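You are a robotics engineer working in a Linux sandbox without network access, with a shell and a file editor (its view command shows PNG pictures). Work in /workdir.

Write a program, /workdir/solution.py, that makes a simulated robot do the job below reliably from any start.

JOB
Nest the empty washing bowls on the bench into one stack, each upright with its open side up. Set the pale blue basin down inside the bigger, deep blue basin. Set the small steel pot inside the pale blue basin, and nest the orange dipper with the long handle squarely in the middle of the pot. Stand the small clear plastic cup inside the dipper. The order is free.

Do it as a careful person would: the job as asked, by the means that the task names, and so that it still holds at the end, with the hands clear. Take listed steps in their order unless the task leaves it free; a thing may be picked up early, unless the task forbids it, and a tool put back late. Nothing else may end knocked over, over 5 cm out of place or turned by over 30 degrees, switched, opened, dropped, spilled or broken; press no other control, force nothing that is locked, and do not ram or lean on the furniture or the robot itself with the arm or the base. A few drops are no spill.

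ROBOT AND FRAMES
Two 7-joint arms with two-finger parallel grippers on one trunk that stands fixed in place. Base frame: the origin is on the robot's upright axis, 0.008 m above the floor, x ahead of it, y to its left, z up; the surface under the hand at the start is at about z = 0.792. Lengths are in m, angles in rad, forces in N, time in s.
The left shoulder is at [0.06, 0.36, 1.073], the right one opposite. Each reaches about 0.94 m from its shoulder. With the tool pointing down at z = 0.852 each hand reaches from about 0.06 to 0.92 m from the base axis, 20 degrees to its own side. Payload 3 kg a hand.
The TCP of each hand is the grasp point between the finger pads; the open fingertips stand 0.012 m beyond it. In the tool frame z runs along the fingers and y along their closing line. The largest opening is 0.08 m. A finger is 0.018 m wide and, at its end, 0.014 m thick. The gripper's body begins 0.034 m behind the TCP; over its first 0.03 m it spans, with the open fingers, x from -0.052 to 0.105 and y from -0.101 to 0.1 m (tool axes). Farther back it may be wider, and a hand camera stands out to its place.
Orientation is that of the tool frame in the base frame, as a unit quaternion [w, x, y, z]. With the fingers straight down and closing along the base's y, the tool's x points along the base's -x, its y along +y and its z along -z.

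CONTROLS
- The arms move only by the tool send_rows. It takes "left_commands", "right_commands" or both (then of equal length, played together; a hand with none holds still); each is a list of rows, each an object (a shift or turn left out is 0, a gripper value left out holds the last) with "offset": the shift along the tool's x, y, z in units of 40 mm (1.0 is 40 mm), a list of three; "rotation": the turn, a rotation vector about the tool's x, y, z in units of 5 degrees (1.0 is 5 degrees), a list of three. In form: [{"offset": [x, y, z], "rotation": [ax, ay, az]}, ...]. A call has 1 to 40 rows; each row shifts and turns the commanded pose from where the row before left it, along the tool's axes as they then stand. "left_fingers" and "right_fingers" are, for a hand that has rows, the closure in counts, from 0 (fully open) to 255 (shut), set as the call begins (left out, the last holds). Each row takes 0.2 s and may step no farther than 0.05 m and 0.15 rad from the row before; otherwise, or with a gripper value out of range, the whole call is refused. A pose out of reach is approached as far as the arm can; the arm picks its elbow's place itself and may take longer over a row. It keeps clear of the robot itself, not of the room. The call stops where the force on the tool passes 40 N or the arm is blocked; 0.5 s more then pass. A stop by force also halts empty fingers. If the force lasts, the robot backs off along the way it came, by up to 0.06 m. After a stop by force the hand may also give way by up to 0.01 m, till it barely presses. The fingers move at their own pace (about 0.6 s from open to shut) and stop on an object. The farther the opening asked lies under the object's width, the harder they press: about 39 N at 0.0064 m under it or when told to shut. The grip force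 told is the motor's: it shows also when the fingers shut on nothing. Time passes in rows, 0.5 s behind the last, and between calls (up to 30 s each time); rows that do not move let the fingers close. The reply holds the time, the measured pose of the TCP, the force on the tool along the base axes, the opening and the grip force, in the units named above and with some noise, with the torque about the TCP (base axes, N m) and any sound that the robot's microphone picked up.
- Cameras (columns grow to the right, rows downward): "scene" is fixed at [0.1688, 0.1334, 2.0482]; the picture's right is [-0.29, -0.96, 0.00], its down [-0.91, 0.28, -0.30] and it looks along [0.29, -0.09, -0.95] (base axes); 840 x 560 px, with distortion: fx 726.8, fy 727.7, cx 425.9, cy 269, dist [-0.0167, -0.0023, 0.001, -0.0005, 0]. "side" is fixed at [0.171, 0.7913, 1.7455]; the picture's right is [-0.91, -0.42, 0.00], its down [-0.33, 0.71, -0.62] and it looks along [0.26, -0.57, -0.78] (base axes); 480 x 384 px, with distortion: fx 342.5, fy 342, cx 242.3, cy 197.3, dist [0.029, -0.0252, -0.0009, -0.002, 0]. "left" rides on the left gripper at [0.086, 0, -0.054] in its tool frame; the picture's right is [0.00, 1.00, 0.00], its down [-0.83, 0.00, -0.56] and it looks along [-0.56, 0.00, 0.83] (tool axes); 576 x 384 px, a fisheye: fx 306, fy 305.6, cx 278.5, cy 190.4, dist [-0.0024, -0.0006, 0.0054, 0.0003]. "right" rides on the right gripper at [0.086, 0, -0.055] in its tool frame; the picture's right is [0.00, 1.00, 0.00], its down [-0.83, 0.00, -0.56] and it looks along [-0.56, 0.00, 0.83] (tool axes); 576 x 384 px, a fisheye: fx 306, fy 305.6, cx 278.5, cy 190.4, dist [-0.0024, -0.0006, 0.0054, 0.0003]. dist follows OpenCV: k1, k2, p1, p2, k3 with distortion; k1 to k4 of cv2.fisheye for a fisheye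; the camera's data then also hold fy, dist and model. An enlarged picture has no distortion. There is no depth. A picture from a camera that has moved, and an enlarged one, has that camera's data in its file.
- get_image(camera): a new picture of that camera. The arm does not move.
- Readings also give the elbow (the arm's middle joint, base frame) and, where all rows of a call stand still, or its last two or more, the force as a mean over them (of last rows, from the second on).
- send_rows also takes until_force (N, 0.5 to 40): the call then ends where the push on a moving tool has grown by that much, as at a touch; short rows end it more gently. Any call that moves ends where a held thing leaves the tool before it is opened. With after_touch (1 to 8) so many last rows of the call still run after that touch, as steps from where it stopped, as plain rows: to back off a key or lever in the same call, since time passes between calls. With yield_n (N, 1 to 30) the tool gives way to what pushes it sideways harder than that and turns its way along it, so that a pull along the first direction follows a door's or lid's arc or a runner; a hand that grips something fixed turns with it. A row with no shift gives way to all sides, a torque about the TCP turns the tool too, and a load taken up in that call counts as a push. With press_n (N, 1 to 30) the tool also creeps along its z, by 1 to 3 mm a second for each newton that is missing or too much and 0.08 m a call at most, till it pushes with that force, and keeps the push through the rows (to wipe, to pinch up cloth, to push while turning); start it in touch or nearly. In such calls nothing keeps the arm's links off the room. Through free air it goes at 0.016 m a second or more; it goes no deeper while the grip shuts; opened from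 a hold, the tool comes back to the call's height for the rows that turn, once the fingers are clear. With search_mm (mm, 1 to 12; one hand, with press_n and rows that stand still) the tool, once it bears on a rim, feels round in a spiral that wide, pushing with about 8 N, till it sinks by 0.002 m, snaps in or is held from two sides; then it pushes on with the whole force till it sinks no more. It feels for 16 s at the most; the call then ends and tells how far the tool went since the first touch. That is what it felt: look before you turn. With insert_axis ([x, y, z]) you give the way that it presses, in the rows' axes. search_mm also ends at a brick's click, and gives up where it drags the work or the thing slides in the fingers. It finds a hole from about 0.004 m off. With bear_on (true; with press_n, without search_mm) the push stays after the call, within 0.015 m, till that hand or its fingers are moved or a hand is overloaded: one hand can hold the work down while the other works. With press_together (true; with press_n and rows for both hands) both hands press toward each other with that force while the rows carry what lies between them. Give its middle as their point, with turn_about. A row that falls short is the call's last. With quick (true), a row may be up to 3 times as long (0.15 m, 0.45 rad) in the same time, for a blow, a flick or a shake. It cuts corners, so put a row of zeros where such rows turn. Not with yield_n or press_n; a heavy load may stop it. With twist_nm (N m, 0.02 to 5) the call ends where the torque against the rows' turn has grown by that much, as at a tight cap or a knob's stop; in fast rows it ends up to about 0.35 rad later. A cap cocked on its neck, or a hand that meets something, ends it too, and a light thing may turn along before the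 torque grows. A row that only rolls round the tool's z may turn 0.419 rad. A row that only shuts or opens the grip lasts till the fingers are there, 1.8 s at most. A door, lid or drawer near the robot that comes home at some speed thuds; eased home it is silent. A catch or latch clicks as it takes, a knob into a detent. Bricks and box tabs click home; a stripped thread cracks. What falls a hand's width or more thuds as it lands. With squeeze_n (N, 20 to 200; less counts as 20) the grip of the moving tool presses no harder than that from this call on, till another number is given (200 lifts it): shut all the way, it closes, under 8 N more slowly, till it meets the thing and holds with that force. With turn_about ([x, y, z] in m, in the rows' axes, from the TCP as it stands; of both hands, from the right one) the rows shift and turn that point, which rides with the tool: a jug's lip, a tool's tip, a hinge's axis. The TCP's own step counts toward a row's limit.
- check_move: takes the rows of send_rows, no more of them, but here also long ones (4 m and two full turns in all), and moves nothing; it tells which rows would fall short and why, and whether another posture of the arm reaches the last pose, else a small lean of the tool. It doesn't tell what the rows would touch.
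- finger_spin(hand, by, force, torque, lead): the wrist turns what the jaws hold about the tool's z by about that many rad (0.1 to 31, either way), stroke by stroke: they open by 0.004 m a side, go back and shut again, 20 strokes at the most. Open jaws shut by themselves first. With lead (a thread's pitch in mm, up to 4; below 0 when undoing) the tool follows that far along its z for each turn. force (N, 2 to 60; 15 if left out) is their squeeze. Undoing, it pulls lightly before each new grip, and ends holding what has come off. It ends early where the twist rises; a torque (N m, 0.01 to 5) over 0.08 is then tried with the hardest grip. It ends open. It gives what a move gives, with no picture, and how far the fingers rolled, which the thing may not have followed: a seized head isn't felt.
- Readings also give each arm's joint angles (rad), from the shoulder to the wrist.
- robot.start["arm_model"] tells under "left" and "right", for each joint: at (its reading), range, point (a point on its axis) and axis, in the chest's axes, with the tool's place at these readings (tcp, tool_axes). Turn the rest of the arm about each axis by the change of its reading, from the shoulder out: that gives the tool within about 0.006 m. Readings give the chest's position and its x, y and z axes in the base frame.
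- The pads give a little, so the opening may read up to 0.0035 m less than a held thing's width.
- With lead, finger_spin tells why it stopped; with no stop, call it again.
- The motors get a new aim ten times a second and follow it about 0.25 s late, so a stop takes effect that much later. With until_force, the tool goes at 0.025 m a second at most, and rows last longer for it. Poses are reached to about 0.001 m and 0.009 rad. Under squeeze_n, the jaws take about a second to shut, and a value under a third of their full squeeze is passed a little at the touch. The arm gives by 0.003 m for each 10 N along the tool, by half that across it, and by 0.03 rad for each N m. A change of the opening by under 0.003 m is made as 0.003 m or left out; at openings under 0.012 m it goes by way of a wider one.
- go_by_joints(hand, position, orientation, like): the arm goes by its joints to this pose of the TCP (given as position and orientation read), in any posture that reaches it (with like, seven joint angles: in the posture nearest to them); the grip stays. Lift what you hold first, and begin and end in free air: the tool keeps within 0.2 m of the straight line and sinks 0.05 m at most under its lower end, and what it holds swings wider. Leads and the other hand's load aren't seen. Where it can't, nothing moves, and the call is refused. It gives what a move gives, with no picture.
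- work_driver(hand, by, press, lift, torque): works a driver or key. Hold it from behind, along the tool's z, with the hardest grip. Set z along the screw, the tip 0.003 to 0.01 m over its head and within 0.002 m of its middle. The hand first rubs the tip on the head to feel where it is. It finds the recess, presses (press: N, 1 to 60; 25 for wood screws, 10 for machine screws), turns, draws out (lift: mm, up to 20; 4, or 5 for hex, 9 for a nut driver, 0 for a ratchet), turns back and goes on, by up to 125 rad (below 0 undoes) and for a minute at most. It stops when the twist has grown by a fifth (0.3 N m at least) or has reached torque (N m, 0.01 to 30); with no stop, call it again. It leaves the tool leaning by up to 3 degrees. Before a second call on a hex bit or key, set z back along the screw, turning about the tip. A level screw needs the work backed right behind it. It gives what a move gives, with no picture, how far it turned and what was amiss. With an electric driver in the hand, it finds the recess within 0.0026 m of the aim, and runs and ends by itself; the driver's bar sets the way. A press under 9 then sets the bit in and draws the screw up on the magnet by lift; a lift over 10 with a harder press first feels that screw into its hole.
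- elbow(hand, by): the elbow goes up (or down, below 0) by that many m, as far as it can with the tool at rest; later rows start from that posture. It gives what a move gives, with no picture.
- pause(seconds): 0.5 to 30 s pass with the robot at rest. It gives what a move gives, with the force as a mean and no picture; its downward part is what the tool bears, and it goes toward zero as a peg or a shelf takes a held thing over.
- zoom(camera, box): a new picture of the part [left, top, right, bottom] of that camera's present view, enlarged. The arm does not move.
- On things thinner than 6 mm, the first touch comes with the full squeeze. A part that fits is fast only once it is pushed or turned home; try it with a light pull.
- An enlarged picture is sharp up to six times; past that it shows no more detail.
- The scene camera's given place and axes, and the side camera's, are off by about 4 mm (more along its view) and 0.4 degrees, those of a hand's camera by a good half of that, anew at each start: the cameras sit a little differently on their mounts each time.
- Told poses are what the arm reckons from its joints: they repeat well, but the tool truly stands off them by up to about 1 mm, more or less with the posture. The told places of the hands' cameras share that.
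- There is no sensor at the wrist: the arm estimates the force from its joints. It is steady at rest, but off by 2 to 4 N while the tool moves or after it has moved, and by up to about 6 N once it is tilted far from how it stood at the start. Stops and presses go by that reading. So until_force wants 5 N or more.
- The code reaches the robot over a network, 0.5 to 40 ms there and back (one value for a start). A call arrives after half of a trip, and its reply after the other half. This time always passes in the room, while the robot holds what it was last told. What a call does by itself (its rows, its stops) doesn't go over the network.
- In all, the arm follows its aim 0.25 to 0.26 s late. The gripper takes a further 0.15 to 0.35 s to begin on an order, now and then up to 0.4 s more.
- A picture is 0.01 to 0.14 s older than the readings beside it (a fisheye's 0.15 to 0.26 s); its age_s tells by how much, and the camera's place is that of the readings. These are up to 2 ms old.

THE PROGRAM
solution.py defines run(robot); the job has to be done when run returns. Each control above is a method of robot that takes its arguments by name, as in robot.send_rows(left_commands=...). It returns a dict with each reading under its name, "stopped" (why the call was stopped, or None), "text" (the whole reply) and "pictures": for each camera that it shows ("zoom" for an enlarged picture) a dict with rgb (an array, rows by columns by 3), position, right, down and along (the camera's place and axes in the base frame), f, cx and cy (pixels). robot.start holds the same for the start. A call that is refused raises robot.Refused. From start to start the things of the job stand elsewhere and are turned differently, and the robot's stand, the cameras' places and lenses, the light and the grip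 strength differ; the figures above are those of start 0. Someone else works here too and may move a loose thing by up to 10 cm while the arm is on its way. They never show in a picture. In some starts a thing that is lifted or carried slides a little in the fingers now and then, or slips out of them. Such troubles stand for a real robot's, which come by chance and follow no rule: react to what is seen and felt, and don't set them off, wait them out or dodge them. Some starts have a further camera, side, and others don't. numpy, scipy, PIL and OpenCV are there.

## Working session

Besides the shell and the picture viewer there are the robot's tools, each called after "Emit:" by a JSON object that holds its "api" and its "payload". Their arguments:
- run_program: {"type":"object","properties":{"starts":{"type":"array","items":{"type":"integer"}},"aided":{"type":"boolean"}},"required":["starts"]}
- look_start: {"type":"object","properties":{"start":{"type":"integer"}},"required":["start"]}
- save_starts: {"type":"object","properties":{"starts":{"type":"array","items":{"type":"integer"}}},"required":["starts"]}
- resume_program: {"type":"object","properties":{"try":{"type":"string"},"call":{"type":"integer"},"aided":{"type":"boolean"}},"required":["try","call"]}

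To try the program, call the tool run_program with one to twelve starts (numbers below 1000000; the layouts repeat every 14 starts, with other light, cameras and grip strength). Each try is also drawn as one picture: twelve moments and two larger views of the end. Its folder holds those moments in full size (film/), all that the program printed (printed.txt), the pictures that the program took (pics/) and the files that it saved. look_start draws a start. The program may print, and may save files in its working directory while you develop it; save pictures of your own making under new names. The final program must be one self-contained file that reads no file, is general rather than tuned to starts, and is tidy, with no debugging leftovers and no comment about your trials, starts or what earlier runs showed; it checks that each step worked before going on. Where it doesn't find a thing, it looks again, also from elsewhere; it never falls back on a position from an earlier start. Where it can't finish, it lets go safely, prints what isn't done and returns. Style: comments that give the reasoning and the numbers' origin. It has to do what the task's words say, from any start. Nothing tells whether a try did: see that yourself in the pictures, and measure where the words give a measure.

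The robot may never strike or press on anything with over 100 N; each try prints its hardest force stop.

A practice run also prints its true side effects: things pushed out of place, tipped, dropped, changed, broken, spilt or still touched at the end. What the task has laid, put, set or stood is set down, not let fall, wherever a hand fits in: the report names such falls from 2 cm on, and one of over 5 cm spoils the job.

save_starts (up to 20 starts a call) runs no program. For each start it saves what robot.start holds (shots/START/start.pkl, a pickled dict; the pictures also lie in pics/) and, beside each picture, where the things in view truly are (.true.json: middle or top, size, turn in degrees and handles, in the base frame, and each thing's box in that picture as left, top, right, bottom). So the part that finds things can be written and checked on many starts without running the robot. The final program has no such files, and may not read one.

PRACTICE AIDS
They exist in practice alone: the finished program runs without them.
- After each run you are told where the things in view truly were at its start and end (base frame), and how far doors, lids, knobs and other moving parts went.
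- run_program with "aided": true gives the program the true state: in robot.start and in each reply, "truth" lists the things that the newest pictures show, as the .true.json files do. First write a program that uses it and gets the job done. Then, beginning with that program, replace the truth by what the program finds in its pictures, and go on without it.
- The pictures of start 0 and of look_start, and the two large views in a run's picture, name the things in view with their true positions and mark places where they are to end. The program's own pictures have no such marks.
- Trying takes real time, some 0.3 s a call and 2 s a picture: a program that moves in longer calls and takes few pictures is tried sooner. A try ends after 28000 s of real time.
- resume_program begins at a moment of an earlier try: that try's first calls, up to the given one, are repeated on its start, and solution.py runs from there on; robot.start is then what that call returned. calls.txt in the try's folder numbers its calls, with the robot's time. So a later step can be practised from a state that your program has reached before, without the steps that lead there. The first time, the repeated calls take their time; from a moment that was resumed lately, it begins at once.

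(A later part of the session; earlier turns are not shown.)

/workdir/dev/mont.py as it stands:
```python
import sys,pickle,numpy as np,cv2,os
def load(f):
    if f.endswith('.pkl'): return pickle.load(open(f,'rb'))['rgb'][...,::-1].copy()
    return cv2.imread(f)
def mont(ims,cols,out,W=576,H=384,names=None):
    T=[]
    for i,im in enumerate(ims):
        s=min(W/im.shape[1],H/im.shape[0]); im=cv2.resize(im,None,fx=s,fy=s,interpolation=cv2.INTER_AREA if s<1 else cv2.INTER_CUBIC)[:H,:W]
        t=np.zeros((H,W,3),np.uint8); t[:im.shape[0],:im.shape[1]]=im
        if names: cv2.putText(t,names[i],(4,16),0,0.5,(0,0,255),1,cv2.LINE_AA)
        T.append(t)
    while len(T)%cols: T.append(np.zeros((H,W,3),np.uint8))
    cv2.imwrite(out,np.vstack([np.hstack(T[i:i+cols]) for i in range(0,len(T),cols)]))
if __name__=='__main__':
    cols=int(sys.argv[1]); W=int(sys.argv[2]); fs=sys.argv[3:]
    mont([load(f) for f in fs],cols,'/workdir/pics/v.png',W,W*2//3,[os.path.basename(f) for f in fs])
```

```bash
cd /workdir && ls . dev dev/src runs && cat dev/src/01_head.py dev/src/02_shapes.py
```

```text
.:
dev
pics
runs
shots
solution.py
start0

dev:
cam.py
ds.py
e1.py
e2.py
e3.py
e4.py
e5.py
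e6.py
lib0.py
mont.py
quiet.py
src
t1.py
t2.py
t3.py

dev/src:
01_head.py
02_shapes.py
03_vision.py

runs:
002_start0
003_start0
004_start0
005_start0
006_start12
006_start2
006_start4
006_start5
006_start6
006_start7
006_start8
006_start9
007_start2
007_start8
007_start9
008_start101
008_start102
008_start103
008_start106
008_start107
008_start109
008_start110
008_start111
008_start99
"""Nest five washing bowls into one stack: big basin, pale basin, steel pot, dipper, clear cup.

Every bowl is modelled as a thin cone with a floor and a rim. The hand cameras find a bowl by
matching that model's outline to the edges in their pictures: on the bench, in the fingers and
in the stack. Each bowl is pinched by its wall, carried over, lowered until it touches and let
go. After every step the program looks at what really happened and goes on from there.
"""
import itertools
from dataclasses import dataclass, replace

import cv2
import numpy as np
from scipy.spatial.transform import Rotation

DEG = np.pi / 180
UP = np.array([0.0, 0.0, 1.0])


# ---------------------------------------------------------------------------------------------
# Poses are 4 x 4 matrices. The helpers also take arrays of arguments and give arrays of poses.
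# ---------------------------------------------------------------------------------------------

def shift(x=0.0, y=0.0, z=0.0):
    vector = np.stack(np.broadcast_arrays(x, y, z), -1)
    pose = np.tile(np.eye(4), vector.shape[:-1] + (1, 1))
    pose[..., :3, 3] = vector
    return pose


def turn(x=0.0, y=0.0, z=0.0):
    """The pose turned by the rotation vector (x, y, z)."""
    vector = np.stack(np.broadcast_arrays(x, y, z), -1).astype(float)
    pose = np.tile(np.eye(4), vector.shape[:-1] + (1, 1))
    matrices = Rotation.from_rotvec(vector.reshape(-1, 3)).as_matrix()
    pose[..., :3, :3] = matrices.reshape(vector.shape[:-1] + (3, 3))
    return pose


def inverse(pose):
    return np.linalg.inv(pose)


def apply(pose, points):
    return points @ np.swapaxes(pose[..., :3, :3], -1, -2) + pose[..., None, :3, 3]


def unit(vectors):
    return vectors / (np.linalg.norm(vectors, axis=-1, keepdims=True) + 1e-12)


def heading(vector):
    return np.arctan2(vector[1], vector[0])


def wrap(angle):
    return (angle + np.pi) % (2 * np.pi) - np.pi


def tilt_of(pose):
    return np.arccos(np.clip(pose[2, 2], -1, 1))


def turn_between(a, b):
    """Rotation vector from pose a to pose b, in a's axes."""
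    return Rotation.from_matrix(a[:3, :3].T @ b[:3, :3]).as_rotvec()


def at_height(pose, z):
    return shift(z=z - pose[2, 3]) @ pose


def ring(radius, z, count):
    angles = np.arange(count) * 2 * np.pi / count
    return np.stack([radius * np.cos(angles), radius * np.sin(angles), np.full(count, z)], -1)


# ---------------------------------------------------------------------------------------------
# The bowls. A bowl's frame has its origin under the middle of its floor, z toward the opening
# and x along the handle. Only the proportions are taken from here; the cameras measure the size.
# ---------------------------------------------------------------------------------------------

FLOOR = 0.004  # thickness of every bowl's floor
WALL = 0.003  # and of its wall


@dataclass(frozen=True)
class Shape:
    name: str
    foot: float  # radius of the wall's middle at the foot
    rim: float  # radius of the rim's middle line
    height: float  # height of that line
    lip: float  # half the rim's thickness; the basins' rims are rolled
    blueness: tuple  # range of (blue - red) / (blue + red), wide enough for any colour cast
    handle: tuple = None  # its root, its tip and its radius
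    clear: bool = False

    @property
    def slope(self):
        return (self.rim - self.foot) / self.height

    def radius_at(self, z):
        return self.foot + self.slope * z


BIG = Shape("big blue basin", 0.165, 0.2435, 0.169, 0.009, (0.35, 1.0))
PALE = Shape("pale blue basin", 0.114, 0.1775, 0.123, 0.008, (0.05, 0.5))
POT = Shape("steel pot", 0.0635, 0.066, 0.050, 0.0022, (-0.35, 0.35))
DIPPER = Shape("orange dipper", 0.0485, 0.061, 0.084, 0.0015, (-1.0, -0.3),
               handle=((0.061, 0, 0.072), (0.1725, 0, 0.083), 0.009))
CUP = Shape("clear cup", 0.022, 0.030, 0.069, 0.001, (-1.0, 1.0), clear=True)
ORDER = (BIG, PALE, POT, DIPPER, CUP)


@dataclass(frozen=True, eq=False)
class Bowl:
    """A bowl as it was seen; match is the share of its outline that the pictures confirmed."""
    shape: Shape
    pose: np.ndarray
    scale: float = 1.0
    match: float = 0.0

    @property
    def place(self):
        return self.pose[:3, 3]

    @property
    def middle(self):
        return self.point(0, 0, self.shape.height / 2)

    def point(self, x, y, z):
        return apply(self.pose, self.scale * np.array([[x, y, z]]))[0]

    def local(self, points):
        return apply(inverse(self.pose), points) / self.scale


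def first_hit(shape, eye, rays):
    """The least t at which eye + t * ray meets the bowl, all in the bowl's frame."""
    ex, ey, ez = np.moveaxis(eye, -1, 0)
    x, y, z = np.moveaxis(rays, -1, 0)
    eye_radius = shape.radius_at(ez)
    a = x * x + y * y - (shape.slope * z) ** 2
    b = ex * x + ey * y - eye_radius * shape.slope * z
    c = ex * ex + ey * ey - eye_radius ** 2
    least = np.full(x.shape, np.inf, np.float32)
    with np.errstate(invalid="ignore", divide="ignore"):
        root = np.sqrt(b * b - a * c)
        for t in ((-b - root) / a, (-b + root) / a):
            height = ez + t * z
            least = np.where((t > 0) & (t < least) & (height > 0) & (height < shape.height),
                             t, least)
        # The floor is a disc; a flat ring stands in for the rim.
        for height, inner, outer in ((FLOOR / 2, 0, shape.foot),
                                     (shape.height, shape.rim - shape.lip, shape.rim + shape.lip)):
            t = (height - ez) / z
            radius = np.hypot(ex + t * x, ey + t * y)
            least = np.where((t > 0) & (t < least) & (radius >= inner) & (radius < outer), t, least)
    return least


def outline(shape, eyes, count):
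    """The edges that a bowl shows to each of the eyes: points, tangents and whether in sight."""
    eye = eyes[:, None, :]
    parts = []

    def tube(middle, along, radius):
        side = radius * unit(np.cross(along, middle - eye))
        parts.extend([(middle + side, along, True), (middle - side, along, True)])

    around = np.cross(UP, ring(1, 0, count))
    tube(ring(shape.rim, shape.height, count), around, shape.lip)
    parts.append((ring(shape.foot + WALL / 2, 0.001, count), around, True))
    parts.append((ring(shape.radius_at(FLOOR) - WALL, FLOOR, count), around, True))

    # The wall's two contour lines lie where the line of sight grazes the cone.
    grazing = shape.radius_at(eye[..., 2]) / (np.hypot(eye[..., 0], eye[..., 1]) + 1e-9)
    heights = np.linspace(0.1, 0.9, count // 4) * (shape.height - shape.lip)
    radii = shape.radius_at(heights) + WALL / 2
    for sign in (-1, 1):
        angle = np.arctan2(eye[..., 1], eye[..., 0]) + sign * np.arccos(np.clip(grazing, -1, 1))
        outward = np.stack([np.cos(angle), np.sin(angle), 0 * angle], -1)
        parts.append((outward * radii[:, None] + UP * heights[:, None],
                      outward * shape.slope + UP, np.abs(grazing) < 1))

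    if shape.handle:
        root, tip, radius = shape.handle
        tube(np.linspace(root, tip, count // 3 + 1)[1:], unit(np.subtract(tip, root)), radius)

    sizes = [(len(eyes), part[0].shape[-2]) for part in parts]
    points, tangents = (
        np.concatenate([np.broadcast_to(part[i], size + (3,)) for part, size in zip(parts, sizes)],
                       1, dtype=np.float32) for i in (0, 1))
    exists = np.concatenate([np.broadcast_to(part[2], size) for part, size in zip(parts, sizes)], 1)
    eye = eye.astype(np.float32)
    rays = points - eye
    # A point is hidden when its own bowl lies more than 5 mm in front of it.
    hidden = (1 - first_hit(shape, eye, rays)) * np.linalg.norm(rays, axis=-1) > 0.005
    return points, tangents, exists & (shape.clear | ~hidden)
```

```bash
cd /workdir && cat dev/src/03_vision.py && cat dev/ds.py dev/t2.py
```

```text
# ---------------------------------------------------------------------------------------------
# Seeing
# ---------------------------------------------------------------------------------------------

def hand_boxes(opening):
    """The hand as boxes (low corner, high corner) in the tool frame: fingers, then the rest.

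    A finger is 14 mm thick at its end and thickens to 26 mm toward the gripper's body.
    """
    fingers = []
    for back, front, thickness in ((0.0, 0.012, 0.017), (-0.012, 0.0, 0.022),
                                   (-0.034, -0.012, 0.026)):
        for near in (opening / 2, -opening / 2 - thickness):
            fingers.append(((-0.0105, near, back), (0.0105, near + thickness, front)))
    return fingers, [((-0.022, -0.101, -0.100), (0.022, 0.101, -0.034)),  # the body's ends
                     ((-0.032, -0.070, -0.125), (0.032, 0.070, -0.034)),  # its middle
                     ((-0.052, -0.022, -0.085), (0.105, 0.022, -0.034)),  # the camera's mount
                     ((-0.050, -0.050, -0.290), (0.050, 0.050, -0.100))]  # the wrist


def climb(merit, size, blurs):
    """Maximise merit(trials, blur) over vectors whose parts are expected within about +-1.

    A cloud of trials moves to its best fifth and takes on that fifth's form, which copes with
    narrow valleys such as that between distance and size.
    """
    random = np.random.default_rng(0)
    mean, cloud = np.zeros(size), np.eye(size)
    for blur in np.repeat(blurs, 7):
        trials = random.multivariate_normal(mean, cloud, 150)
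        # The slight pull toward zero settles what the pictures leave open.
        merits = merit(trials, blur) - 0.002 * (trials ** 2).sum(1)
        best = trials[np.argsort(-merits)[:30]] - mean
        cloud = 0.3 * cloud + 0.7 * best.T @ best / len(best) + 1e-6 * np.eye(size)
        mean = mean + best.mean(0)
    return mean


class View:
    """One picture of a hand camera, prepared for matching outlines."""

    def __init__(self, picture, tool, opening, mount_error=(0, 0, 0)):
        self.picture, self.tool, self.opening = picture, tool, opening
        self.eye = picture["position"] + tool[:3, :3] @ mount_error
        self.axes = np.array([picture["right"], picture["down"], picture["along"]], float)
        rgb = cv2.GaussianBlur(picture["rgb"].astype(np.float32), (0, 0), 1.0)
        self.size = rgb.shape[:2]
        self.blueness = (rgb[..., 2] - rgb[..., 0]) / (rgb[..., 2] + rgb[..., 0] + 8)
        self.edges = self._edges(rgb)
        self.rays = self._rays()
        self.open_view = self._open_view()
        self._fields = {}

    def _bend(self, angle):
        """The fisheye's radius in focal lengths for a ray this far off its axis."""
        return angle * np.polyval([*self.picture["dist"][::-1], 1], angle * angle).astype(angle.dtype)

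    def project(self, points):
        """Column and row of points that are given in the camera's axes."""
        x, y, z = np.moveaxis(points.astype(np.float32), -1, 0)
        off_axis = np.hypot(x, y) + 1e-9
        gain = self._bend(np.arctan2(off_axis, z)) / off_axis
        data = self.picture
        return (np.float32(data["cx"]) + np.float32(data["f"]) * gain * x,
                np.float32(data["cy"]) + np.float32(data["fy"]) * gain * y)

    def pixels(self, points):
        return self.project((points - self.eye) @ self.axes.T)

    def _rays(self):
        rows, columns = np.indices(self.size)
        x = (columns - self.picture["cx"]) / self.picture["f"]
        y = (rows - self.picture["cy"]) / self.picture["fy"]
        radius = np.hypot(x, y) + 1e-9
        angles = np.linspace(0, 1.5, 100)
        angle = np.interp(radius, self._bend(angles), angles)
        gain = np.sin(angle) / radius
        return (np.stack([x * gain, y * gain, np.cos(angle)], -1) @ self.axes).astype(np.float32)

    @staticmethod
    def _edges(rgb):
        """Thin edges as (cos, sin) of twice their normal's angle, so texture cancels out.

        The weight saturates a little above the grain: the clear cup's faint edges then count
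        nearly as much as the basins' strong ones.
        """
        gx, gy = (cv2.Scharr(rgb, cv2.CV_32F, *order) / 32 for order in ((1, 0), (0, 1)))
        xx, yy, xy = (gx * gx).mean(-1), (gy * gy).mean(-1), (gx * gy).mean(-1)
        energy = xx + yy
        normal = np.arctan2(2 * xy, xx - yy) / 2
        rows, columns = np.indices(energy.shape, np.float32)

        def beside(step):
            return cv2.remap(energy, columns + step * np.cos(normal), rows + step * np.sin(normal),
                             cv2.INTER_LINEAR, borderMode=cv2.BORDER_REPLICATE)

        crest = (energy >= beside(1)) & (energy > beside(-1))
        # A soft shadow is as steep four pixels to either side; a real edge is not.
        shading = np.minimum(beside(4), beside(-4))
        grain = max(4 * np.percentile(energy, 30), 1.0)
        weight = crest / (energy + 2 * shading + grain)
        return np.stack([(xx - yy) * weight, 2 * xy * weight], -1).astype(np.float32)

    def field(self, blur):
        """The edges spread over about blur pixels; a clean edge keeps the value 1 on its crest."""
        if blur not in self._fields:
            spread = cv2.GaussianBlur(self.edges, (0, 0), blur) * (blur * np.sqrt(2 * np.pi))
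            self._fields[blur] = spread.astype(np.float32)
        return self._fields[blur]

    def agreement(self, points, tangents, blur):
        """Pixels of model points (camera axes), and how well an edge runs along each (up to 1)."""
        u, v = self.project(points)
        du, dv = np.subtract(self.project(points + 0.001 * tangents), (u, v))
        field = cv2.remap(self.field(blur), u, v, cv2.INTER_LINEAR)
        along = ((field[..., 0] * (dv * dv - du * du) - field[..., 1] * 2 * du * dv)
                 / (du * du + dv * dv + 1e-9))
        return u, v, np.tanh(1.5 * along)

    def _open_view(self):
        """False where the camera's own hand fills the picture."""
        mask = np.ones(self.size, np.uint8)
        fingers, _ = hand_boxes(self.opening)
        for box in fingers:
            corners = apply(self.tool, np.array(list(itertools.product(*zip(*box)))))
            hull = cv2.convexHull(np.stack(self.pixels(corners), -1).round().astype(np.int32))
            cv2.fillConvexPoly(mask, hull, 0)
        return cv2.erode(mask, np.ones((7, 7), np.uint8)) > 0

    def sight(self, others):
        """How far each pixel can see before the hand or one of the other bowls is in the way."""
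        reach = np.where(self.open_view, 9, 0).astype(np.float32)
        for bowl in others:
            if not bowl.shape.clear:
                rays = self.rays @ bowl.pose[:3, :3].astype(np.float32)
                eye = bowl.local(self.eye[None])[0].astype(np.float32)
                reach = np.minimum(reach, np.float32(bowl.scale) * first_hit(bowl.shape, eye, rays))
        return reach


def mount_error(views):
    """How far a hand camera sits from its told place (tool axes), going by the finger pads.

    The told place is some 2 to 4 mm off, which would be half of the room left in the stack.
    """
    # Four crisp edges of a black rubber pad, with y counted from its gripping face.
    corners = np.array([(0.0088, 0.001, 0.0095), (0.0088, 0.0088, 0.0095),
                        (0.0088, 0.0088, -0.0055), (-0.0088, 0.0088, -0.0055),
                        (-0.0088, 0.001, -0.0055)])
    pad = np.linspace(corners[:-1], corners[1:], 8, axis=1)[:, 1:-1].reshape(-1, 3)
    along = np.repeat(unit(np.diff(corners, axis=0)), 6, axis=0)

    def merit(trials, blur):
        total = 0
        for view in views:
            points, tangents = (np.concatenate([half, half * (1, -1, 1)])
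                                for half in (pad + (0, view.opening / 2, 0), along))
            points = apply(view.tool, points - 0.004 * trials[:, None]) - view.eye
            tangents = tangents @ view.tool[:3, :3].T
            total += view.agreement(points @ view.axes.T, tangents @ view.axes.T, blur)[2].mean(1)
        return total / len(views)

    return 0.004 * climb(merit, 3, (6, 3, 1.5))


class Matcher:
    """Rates poses of one bowl by how well its outline lies on the edges of some views."""

    def __init__(self, shape, views, others=()):
        self.shape = shape
        self.views = [(view, view.sight(others)) for view in views]

    def rate(self, poses, scales, blur, count=48):
        """Mean agreement (0 to 1) of the outline's visible points, for each pose."""
        scales = np.broadcast_to(scales, len(poses))
        agreement, seen = np.zeros((2, len(poses)))
        for view, sight in self.views:
            away = poses[:, :3, 3] - view.eye
            eyes = -np.einsum("nij,ni->nj", poses[:, :3, :3], away) / scales[:, None]
            points, tangents, visible = outline(self.shape, eyes, count)
            to_camera = (view.axes @ poses[:, :3, :3] * scales[:, None, None]).astype(np.float32)
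            to_camera = np.swapaxes(to_camera, 1, 2)
            points = points @ to_camera + (away @ view.axes.T)[:, None].astype(np.float32)
            u, v, along = view.agreement(points, tangents @ to_camera, blur)
            # Outside the picture the sight reads 0, so such points don't count either.
            visible &= (np.linalg.norm(points, axis=-1)
                        < cv2.remap(sight, u, v, cv2.INTER_NEAREST) + 0.012)
            agreement += (along * visible).sum(1)
            seen += visible.sum(1)
        # The added count keeps a few lucky points from outweighing a whole outline.
        return agreement / (seen + 0.5 * count)

    def has_colour(self, poses):
        """For each pose: whether the bowl's middle has the right colour in half of the views."""
        middles = apply(poses, np.array([[0, 0, self.shape.height / 2]]))[:, 0]
        low, high = self.shape.blueness
        right, seen = np.zeros((2, len(poses)))
        for view, sight in self.views:
            u, v = (np.round(value).astype(int) for value in view.pixels(middles))
            inside = (u >= 0) & (u < view.size[1]) & (v >= 0) & (v < view.size[0])
            u, v = u * inside, v * inside
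            visible = inside & (np.linalg.norm(middles - view.eye, axis=-1) < sight[v, u] + 0.012)
            right += visible & (view.blueness[v, u] > low) & (view.blueness[v, u] < high)
            seen += visible
        return (right > 0) & (2 * right >= seen)

    def refine(self, bowl, spread, blurs=(6, 3, 1.5), pivot=None):
        """Climb from a guess to the best matching pose near it.

        spread holds the expected errors: x, y, z, turns about x, y, z (about the pivot) and
        relative size.
        """
        pivot = bowl.place if pivot is None else pivot

        def varied(steps):
            errors = steps * spread
            return (shift(*(pivot + errors[:, :3]).T) @ turn(*errors[:, 3:6].T)
                    @ shift(*-pivot) @ bowl.pose), bowl.scale * (1 + errors[:, 6])

        best = climb(lambda steps, blur: self.rate(*varied(steps), blur), 7, blurs)
        poses, scales = varied(best[None])
        return Bowl(self.shape, poses[0], scales[0], self.rate(poses, scales, 2)[0])

    def search(self, poses, scale, spread, tries):
        """Refine the best few of many guesses; gives the results, best first."""
        poses = poses[self.has_colour(poses)]
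        if not len(poses):
            return []
        merit = np.concatenate([self.rate(poses[i:i + 2000], scale, 4, 16)
                                for i in range(0, len(poses), 2000)])
        results = []
        for _ in range(tries):
            best = poses[np.argmax(merit)]
            results.append(self.refine(Bowl(self.shape, best, scale), spread, (3, 1.5)))
            # The next try starts 2 cm away or turned by some 30 degrees at least.
            merit[(np.linalg.norm(poses[:, :3, 3] - best[:3, 3], axis=1) < 0.02)
                  & (np.linalg.norm(poses[:, :3, :3] - best[:3, :3], axis=(1, 2)) < 0.7)] = -1
        return sorted(results, key=lambda bowl: -bowl.match)


import glob,pickle,time,sys,os
import numpy as np,cv2
exec(''.join(open(f).read() for f in sorted(glob.glob('/workdir/dev/src/*.py'))))
from mont import mont
NAMES={BIG:'big blue basin',PALE:'pale blue basin',POT:'steel pot',DIPPER:'orange water dipper',CUP:'clear dosing cup'}
def tool_of(st,h):
    q=st[h+'_orientation']; T=shift(*st[h+'_position']); T[:3,:3]=Rotation.from_quat([*q[1:],q[0]]).as_matrix(); return T
def loadview(f,mount=None):
    p=pickle.load(open(f,'rb')); st=p['state']
    h=min(('left','right'),key=lambda h:np.linalg.norm(np.array(st[h+'_position'])-p['position']))
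    v=View(p,tool_of(st,h),st[h+'_opening'],mount[h] if mount else (0,0,0)); v.hand=h; v.truth=p.get('truth'); v.tool=tool_of(st,h); return v
def truebowl(T,shape):
    t=T[NAMES[shape]]; c=np.array(t['centre']); c[2]-=t['size'][2]/2
    P=shift(*c)@turn(z=t['yaw']*DEG)
    if shape.handle: P=P@shift(-0.055)
    return Bowl(shape,P)
def overlay(v,bowls,s=2,mask=True):
    im=v.picture['rgb'][...,::-1].copy()
    if mask: im[~v.open_view]//=2
    im=cv2.resize(im,None,fx=s,fy=s,interpolation=cv2.INTER_CUBIC)
    for b in bowls:
        P,_,vis=outline(b.shape,b.local(v.eye[None]),48)
        W=apply(b.pose,P[0]*b.scale)[vis[0]]
        for u in np.stack(v.pixels(W),-1):
            if np.all(np.abs(u)<5000): cv2.circle(im,tuple(np.round((u+.5)*s-.5).astype(int).tolist()),2,(0,0,255),-1)
    return im

def startviews(d):
    import json,re
    out={}
    for h in('left','right'):
        p=json.load(open(f'{d}/pics/000_{h}.json')); p['rgb']=cv2.imread(f'{d}/pics/000_{h}.png')[...,::-1]
        out[h]=p
    return out
from ds import *
E={}
for d in sorted(glob.glob('/workdir/runs/008_*')):
    V=[loadview(f) for f in sorted(glob.glob(d+'/sv*.pkl'))]; T=V[-1].truth
    M={h:mount_error([v for v in V if v.hand==h]) for h in('left','right')}; V=[loadview(f,M) for f in sorted(glob.glob(d+'/sv*.pkl'))]
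    found=[];  z=0.8
    for sh in ORDER:
        t0=time.time(); m=Matcher(sh,V,found)
        x,y=np.meshgrid(np.arange(.2,.95,.008),np.arange(-.8,.95,.008)); P=shift(x.ravel(),y.ravel(),z)
        if sh.handle: P=P[m.has_colour(P)]; P=(P[:,None]@turn(z=np.arange(0,360,6)*DEG)[None]).reshape(-1,4,4)
        r=m.search(P,1.0,np.array([.006,.006,.008,0,0,.06 if sh.handle else 0,.03]),3)
        b=r[0]; t=truebowl(T,sh); found.append(b)
        if sh is BIG: z=b.place[2]
        alt=[round(c.match,2) for c in r[1:] if np.linalg.norm(c.place-b.place)>.015]
        E.setdefault(sh.name,[]).append([*(b.place-t.place)*1000,(b.scale-1)*100,b.match])
for k,e in E.items(): print(k,np.round(np.mean(e,0),2),np.round(np.std(e,0),2))
```

```bash
cd /workdir && cat dev/lib0.py dev/e4.py dev/quiet.py dev/mont.py; cat solution.py | tail -60
```

```text
import numpy as np, pickle, time
from scipy.spatial.transform import Rotation as Rot
DOWN=np.diag([-1.,1,-1])
def Rz(a): return Rot.from_rotvec([0,0,a]).as_matrix()
def Rx(a): return Rot.from_rotvec([a,0,0]).as_matrix()
def Ry(a): return Rot.from_rotvec([0,a,0]).as_matrix()
rad=np.radians
class B:
    def __init__(s,robot):
        s.r=robot; s.last=robot.start; s.T={}; s.upd(robot.start); s.n=0; s.cmd={h:s.pose(h) for h in('left','right')}
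    def upd(s,o):
        if 'left_position' in o: s.last=o
        for t in o.get('truth',[]) or []: s.T[t['name']]=t
        return o
    def pose(s,h):
        q=s.last[h+'_orientation']
        return np.array(s.last[h+'_position']),Rot.from_quat([q[1],q[2],q[3],q[0]]).as_matrix()
    def rows(s,p0,R0,p1,R1,n):
        w=Rot.from_matrix(R0.T@R1).as_rotvec()/n
        out=[];R=R0
        for i in range(n):
            out.append(dict(offset=[float(v) for v in R.T@(p1-p0)/n/0.04],rotation=[float(v) for v in w/rad(5)]))
            R=R@Rot.from_rotvec(w).as_matrix()
        return out
    def move(s,tg,step=0.04,astep=0.13,**kw):
        n=1
        for h,(p,R) in tg.items():
            p0,R0=s.pose(h)
            n=max(n,int(np.ceil(np.linalg.norm(np.array(p)-p0)/step)),int(np.ceil(Rot.from_matrix(R0.T@R).magnitude()/astep)))
        n=min(n,40)
        a={h+'_commands':s.rows(*s.pose(h),np.array(p,float),R,n) for h,(p,R) in tg.items()}
        o=s.upd(s.r.send_rows(**a,**kw))
        for h,(p,R) in tg.items():
            p0,R0=s.pose(h)
            print('mv',h,np.round(p0,4),'err',np.round((p0-p)*1000,1),round(np.degrees(Rot.from_matrix(R0.T@R).magnitude()),2),'F',o[h+'_wrist_force'],'T',o[h+'_torque'],'op',o[h+'_opening'],o[h+'_grasp_force'],o['stopped'],'t',o['clock'])
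        return o
    def grip(s,g,n=4,**kw):
        a={}
        for h,w in g.items():
            a[h+'_commands']=[{} for _ in range(n)]; a[h+'_fingers']=int(round(255*(1-w/0.08)))
        o=s.upd(s.r.send_rows(**a,**kw))
        for h in g: print('grip',h,o[h+'_position'],o[h+'_opening'],o[h+'_grasp_force'],'F',o[h+'_wrist_force'],'T',o[h+'_torque'],o['stopped'],'t',o['clock'])
        return o
    def pic(s,cam,tag,box=None):
        o=s.upd(s.r.get_image(camera=cam) if box is None else s.r.zoom(camera=cam,box=box))
        p=list(o['pictures'].values())[0]
        pickle.dump(dict(p,truth=dict(s.T),state={k:v for k,v in s.last.items() if k not in('pictures','truth')}),open(f'{tag}.pkl','wb'))
        return o
    def tr(s,*names):
        for k,t in s.T.items():
            if any(n in k for n in names): print('   TRUE',k,t['centre'],t['yaw'],t['tilt'],t['foot_top_z'])
    def c(s,n):
        return np.array([t for k,t in s.T.items() if n in k][0]['centre'])
    def lookat(s,h,pt,dist,yaw,elev):
        R=Rz(yaw)@DOWN@Ry(-(rad(90-elev)-np.arcsin(0.563)))
        al=R@np.array([-0.563,0,0.826])
        p=np.array(pt)-al*dist-R@np.array([0.086,0,-0.054])
        return s.move({h:(p,R)})

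    def path(s,h,poses,step=0.04,astep=0.13,tag='',**kw):
        rows=[]; p0,R0=s.cmd[h] if tag else s.pose(h)
        for p,R in poses:
            p=np.array(p,float)
            n=max(1,int(np.ceil(np.linalg.norm(p-p0)/step)),int(np.ceil(Rot.from_matrix(R0.T@R).magnitude()/astep)))
            rows+=s.rows(p0,R0,p,R,n); p0,R0=p,R
        for i in range(0,len(rows),40):
            o=s.upd(s.r.send_rows(**{h+'_commands':rows[i:i+40]},**kw))
            if o['stopped']: break
        s.cmd[h]=s.pose(h) if o['stopped'] else (p0,R0)
        p,R=s.pose(h)
        extra={k:v for k,v in o.items() if not k.startswith(('left','right','chest')) and k not in('text','truth','pictures','stopped','clock')}
        print(tag,h[0],np.round(p,3),'err',np.round((p-p0)*1000,1),round(np.degrees(Rot.from_matrix(R0.T@R).magnitude()),1),'F',o[h+'_wrist_force'],'T',o[h+'_torque'],'op',o[h+'_opening'],o[h+'_grasp_force'],(o['stopped'] or '')[:400],extra or '','t',o['clock'])
        return o
def rim_tool(az,lean,flip):
    """tool y along +-outward; lean>0: body outward"""
    return Rz(az)@Ry(lean)@Rz(-np.pi/2 if not flip else np.pi/2)@DOWN
Z=np.array([0,0,1.])
def run(robot):
    b=B(robot)
    z=[t for t in robot.start['truth'] if 'big' in t['name']][0]['foot_top_z'][0]
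    def T(n): return [t for k,t in b.T.items() if n in k][0]
    def foot(n):
        t=T(n); c=np.array(t['centre']); c[2]-=t['size'][2]/2
        if n=='dipper': c-=0.055*Rz(rad(t['yaw']))[:,0]
        return c
    b.path('right',[([0.35,-0.6,1.2],DOWN)])
    def pick(h,n,az,lean,flip,r,zz,op,up,**kw):
        u=Rz(az)[:,0]; R=rim_tool(az,rad(lean),flip)
        g=foot(n)+u*r+Z*zz
        b.path(h,[([*(g-R[:,2]*0.05)[:2],z+0.28],R),(g-R[:,2]*0.05,R)],**{h+'_fingers':int(255*(1-op/0.08))})
        b.pic(h,n+'_hover'); g=foot(n)+u*r+Z*zz
        b.path(h,[(g-R[:,2]*0.05,R),(g,R)],step=0.02)
        b.grip({h:0},n=4,**kw); b.tr(n)
        b.path(h,[(g+Z*up,R)],step=0.02); b.pic(h,n+'_held'); b.tr(n)
        return R.T@(foot(n)-b.cmd[h][0])
    h='left'
    off=pick(h,'pale',rad(155),29,False,0.169,0.109,0.045,0.21,squeeze_n=200)
    oz=rim_tool(0,rad(29),False)@off; tw=np.arctan2(-oz[1],-oz[0]); print(oz,np.degrees(tw))
    az=rad(130); u=Rz(az+tw)[:,0]; big=foot('big')
    def st(phi,lean,s,up=0):
        phi=rad(phi); R=rim_tool(az,rad(lean),False)
        return big+u*(-0.115-s+0.284*np.cos(phi)-0.109*np.sin(phi))+Z*(0.004+up+0.284*np.sin(phi)+0.109*np.cos(phi)),R
    b.path(h,[st(0,29,0,0.205)],step=0.03); b.tr('pale'); big=foot('big')
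    b.path(h,[st(0,29,0,0.12),st(15,14,-0.012,0.015)],step=0.02); b.tr('basin')
    b.path(h,[st(15,14,-0.012,-0.015)],step=0.003,until_force=6); b.tr('basin')
    for k,(phi,lean,s) in enumerate([(8,-3,-0.002),(5,-11,0),(3,-17,0),(1,-25,0)]):
        b.path(h,[st(phi,lean,s)],step=0.006,astep=0.05,squeeze_n=20,tag=f'phi{phi}'); b.tr('basin')
    b.grip({h:0.042},n=4); b.tr('basin')
    p,R=b.cmd[h]
    b.path(h,[(p+Z*0.2,R)]); b.tr('basin')
    # pot, right hand
    b.path(h,[([0.35,0.6,1.2],DOWN)])
    h='right'
    off=pick(h,'pot',rad(-70),9,True,0.067,0.045,0.035,0.21,squeeze_n=200)
    hd=np.arctan2(-0.36-big[1],0.06-big[0]); tgt=foot('pale')-0.032*Rz(hd)[:,0]+Z*0.004
    def place(h,n,R,tgt,off,op):
        g=tgt-R@off
        b.path(h,[([*g[:2],b.cmd[h][0][2]],R)],step=0.03); b.tr(n)
        b.path(h,[(g+Z*0.015,R)],step=0.02); b.tr(n)
        b.path(h,[(g-Z*0.015,R)],step=0.003,until_force=6); b.tr(n)
        b.grip({h:op},n=4); b.tr(n); print('target',tgt)
        p,R=b.cmd[h]; b.path(h,[(p+Z*0.04,R)],step=0.01); b.path(h,[(p+Z*0.2,R)]); b.pic(h,n+'_after'); b.tr(n,'pot')
    place(h,'pot',rim_tool(hd,rad(6),True),tgt,off,0.03)
    da=rad(30)
    off=pick(h,'dipper',rad(T('dipper')['yaw'])+da,8,True,0.0605,0.079,0.03,0.21)
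    place(h,'dipper',rim_tool(hd+da,rad(8),True),foot('pot')+Z*0.004,off,0.025)
    b.path(h,[([0.35,-0.5,1.2],DOWN)])
    h='left'
    off=pick(h,'cup',rad(90),0,False,0,0.068,0.08,0.21,squeeze_n=20)
    place(h,'cup',DOWN,foot('dipper')+Z*0.004,off,0.067)
_run=run
def run(robot):
    import contextlib
    with open('log.txt','w') as f, contextlib.redirect_stdout(f): _run(robot)
import sys,pickle,numpy as np,cv2,os
def load(f):
    if f.endswith('.pkl'): return pickle.load(open(f,'rb'))['rgb'][...,::-1].copy()
    return cv2.imread(f)
def mont(ims,cols,out,W=576,H=384,names=None):
    T=[]
    for i,im in enumerate(ims):
        s=min(W/im.shape[1],H/im.shape[0]); im=cv2.resize(im,None,fx=s,fy=s,interpolation=cv2.INTER_AREA if s<1 else cv2.INTER_CUBIC)[:H,:W]
        t=np.zeros((H,W,3),np.uint8); t[:im.shape[0],:im.shape[1]]=im
        if names: cv2.putText(t,names[i],(4,16),0,0.5,(0,0,255),1,cv2.LINE_AA)
        T.append(t)
    while len(T)%cols: T.append(np.zeros((H,W,3),np.uint8))
    cv2.imwrite(out,np.vstack([np.hstack(T[i:i+cols]) for i in range(0,len(T),cols)]))
if __name__=='__main__':
    cols=int(sys.argv[1]); W=int(sys.argv[2]); fs=sys.argv[3:]
    mont([load(f) for f in fs],cols,'/workdir/pics/v.png',W,W*2//3,[os.path.basename(f) for f in fs])
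            n=max(n,int(np.ceil(np.linalg.norm(np.array(p)-p0)/step)),int(np.ceil(Rot.from_matrix(R0.T@R).magnitude()/astep)))
        n=min(n,40)
        a={h+'_commands':s.rows(*s.pose(h),np.array(p,float),R,n) for h,(p,R) in tg.items()}
        o=s.upd(s.r.send_rows(**a,**kw))
        for h,(p,R) in tg.items():
            p0,R0=s.pose(h)
            print('mv',h,np.round(p0,4),'err',np.round((p0-p)*1000,1),round(np.degrees(Rot.from_matrix(R0.T@R).magnitude()),2),'F',o[h+'_wrist_force'],'T',o[h+'_torque'],'op',o[h+'_opening'],o[h+'_grasp_force'],o['stopped'],'t',o['clock'])
        return o
    def grip(s,g,n=4,**kw):
        a={}
        for h,w in g.items():
            a[h+'_commands']=[{} for _ in range(n)]; a[h+'_fingers']=int(round(255*(1-w/0.08)))
        o=s.upd(s.r.send_rows(**a,**kw))
        for h in g: print('grip',h,o[h+'_position'],o[h+'_opening'],o[h+'_grasp_force'],'F',o[h+'_wrist_force'],'T',o[h+'_torque'],o['stopped'],'t',o['clock'])
        return o
    def pic(s,cam,tag,box=None):
        o=s.upd(s.r.get_image(camera=cam) if box is None else s.r.zoom(camera=cam,box=box))
        p=list(o['pictures'].values())[0]
        pickle.dump(dict(p,truth=dict(s.T),state={k:v for k,v in s.last.items() if k not in('pictures','truth')}),open(f'{tag}.pkl','wb'))
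        return o
    def tr(s,*names):
        for k,t in s.T.items():
            if any(n in k for n in names): print('   TRUE',k,t['centre'],t['yaw'],t['tilt'],t['foot_top_z'])
    def c(s,n):
        return np.array([t for k,t in s.T.items() if n in k][0]['centre'])
    def lookat(s,h,pt,dist,yaw,elev):
        R=Rz(yaw)@DOWN@Ry(-(rad(90-elev)-np.arcsin(0.563)))
        al=R@np.array([-0.563,0,0.826])
        p=np.array(pt)-al*dist-R@np.array([0.086,0,-0.054])
        return s.move({h:(p,R)})

    def path(s,h,poses,step=0.04,astep=0.13,tag='',**kw):
        rows=[]; p0,R0=s.cmd[h] if tag else s.pose(h)
        for p,R in poses:
            p=np.array(p,float)
            n=max(1,int(np.ceil(np.linalg.norm(p-p0)/step)),int(np.ceil(Rot.from_matrix(R0.T@R).magnitude()/astep)))
            rows+=s.rows(p0,R0,p,R,n); p0,R0=p,R
        for i in range(0,len(rows),40):
            o=s.upd(s.r.send_rows(**{h+'_commands':rows[i:i+40]},**kw))
            if o['stopped']: break
        s.cmd[h]=s.pose(h) if o['stopped'] else (p0,R0)
        p,R=s.pose(h)
        extra={k:v for k,v in o.items() if not k.startswith(('left','right','chest')) and k not in('text','truth','pictures','stopped','clock')}
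        print(tag,h[0],np.round(p,3),'err',np.round((p-p0)*1000,1),round(np.degrees(Rot.from_matrix(R0.T@R).magnitude()),1),'F',o[h+'_wrist_force'],'T',o[h+'_torque'],'op',o[h+'_opening'],o[h+'_grasp_force'],(o['stopped'] or '')[:400],extra or '','t',o['clock'])
        return o
def rim_tool(az,lean,flip):
    """tool y along +-outward; lean>0: body outward"""
    return Rz(az)@Ry(lean)@Rz(-np.pi/2 if not flip else np.pi/2)@DOWN
def run(robot):
    b=B(robot)
    R=DOWN@Ry(rad(25))
    for k,(yl,yr) in enumerate([(0.2,-0.45),(0.62,-0.05)]):
        b.move({'left':([0.475,yl,1.185],R),'right':([0.475,yr,1.185],R)})
        b.pic('left',f'sv_l{k}'); b.pic('right',f'sv_r{k}')
    o=robot.check_move(left_commands=[dict(offset=[0,-5,2],rotation=[0,0,10]),dict(offset=[0,-25,2],rotation=[0,0,30])]); print(o)
    o=robot.check_move(left_commands=[dict(offset=[0,-5,2],rotation=[0,0,10])]); print(o)
_run=run
def run(robot):
    import contextlib
    with open('log.txt','w') as f, contextlib.redirect_stdout(f): _run(robot)
```

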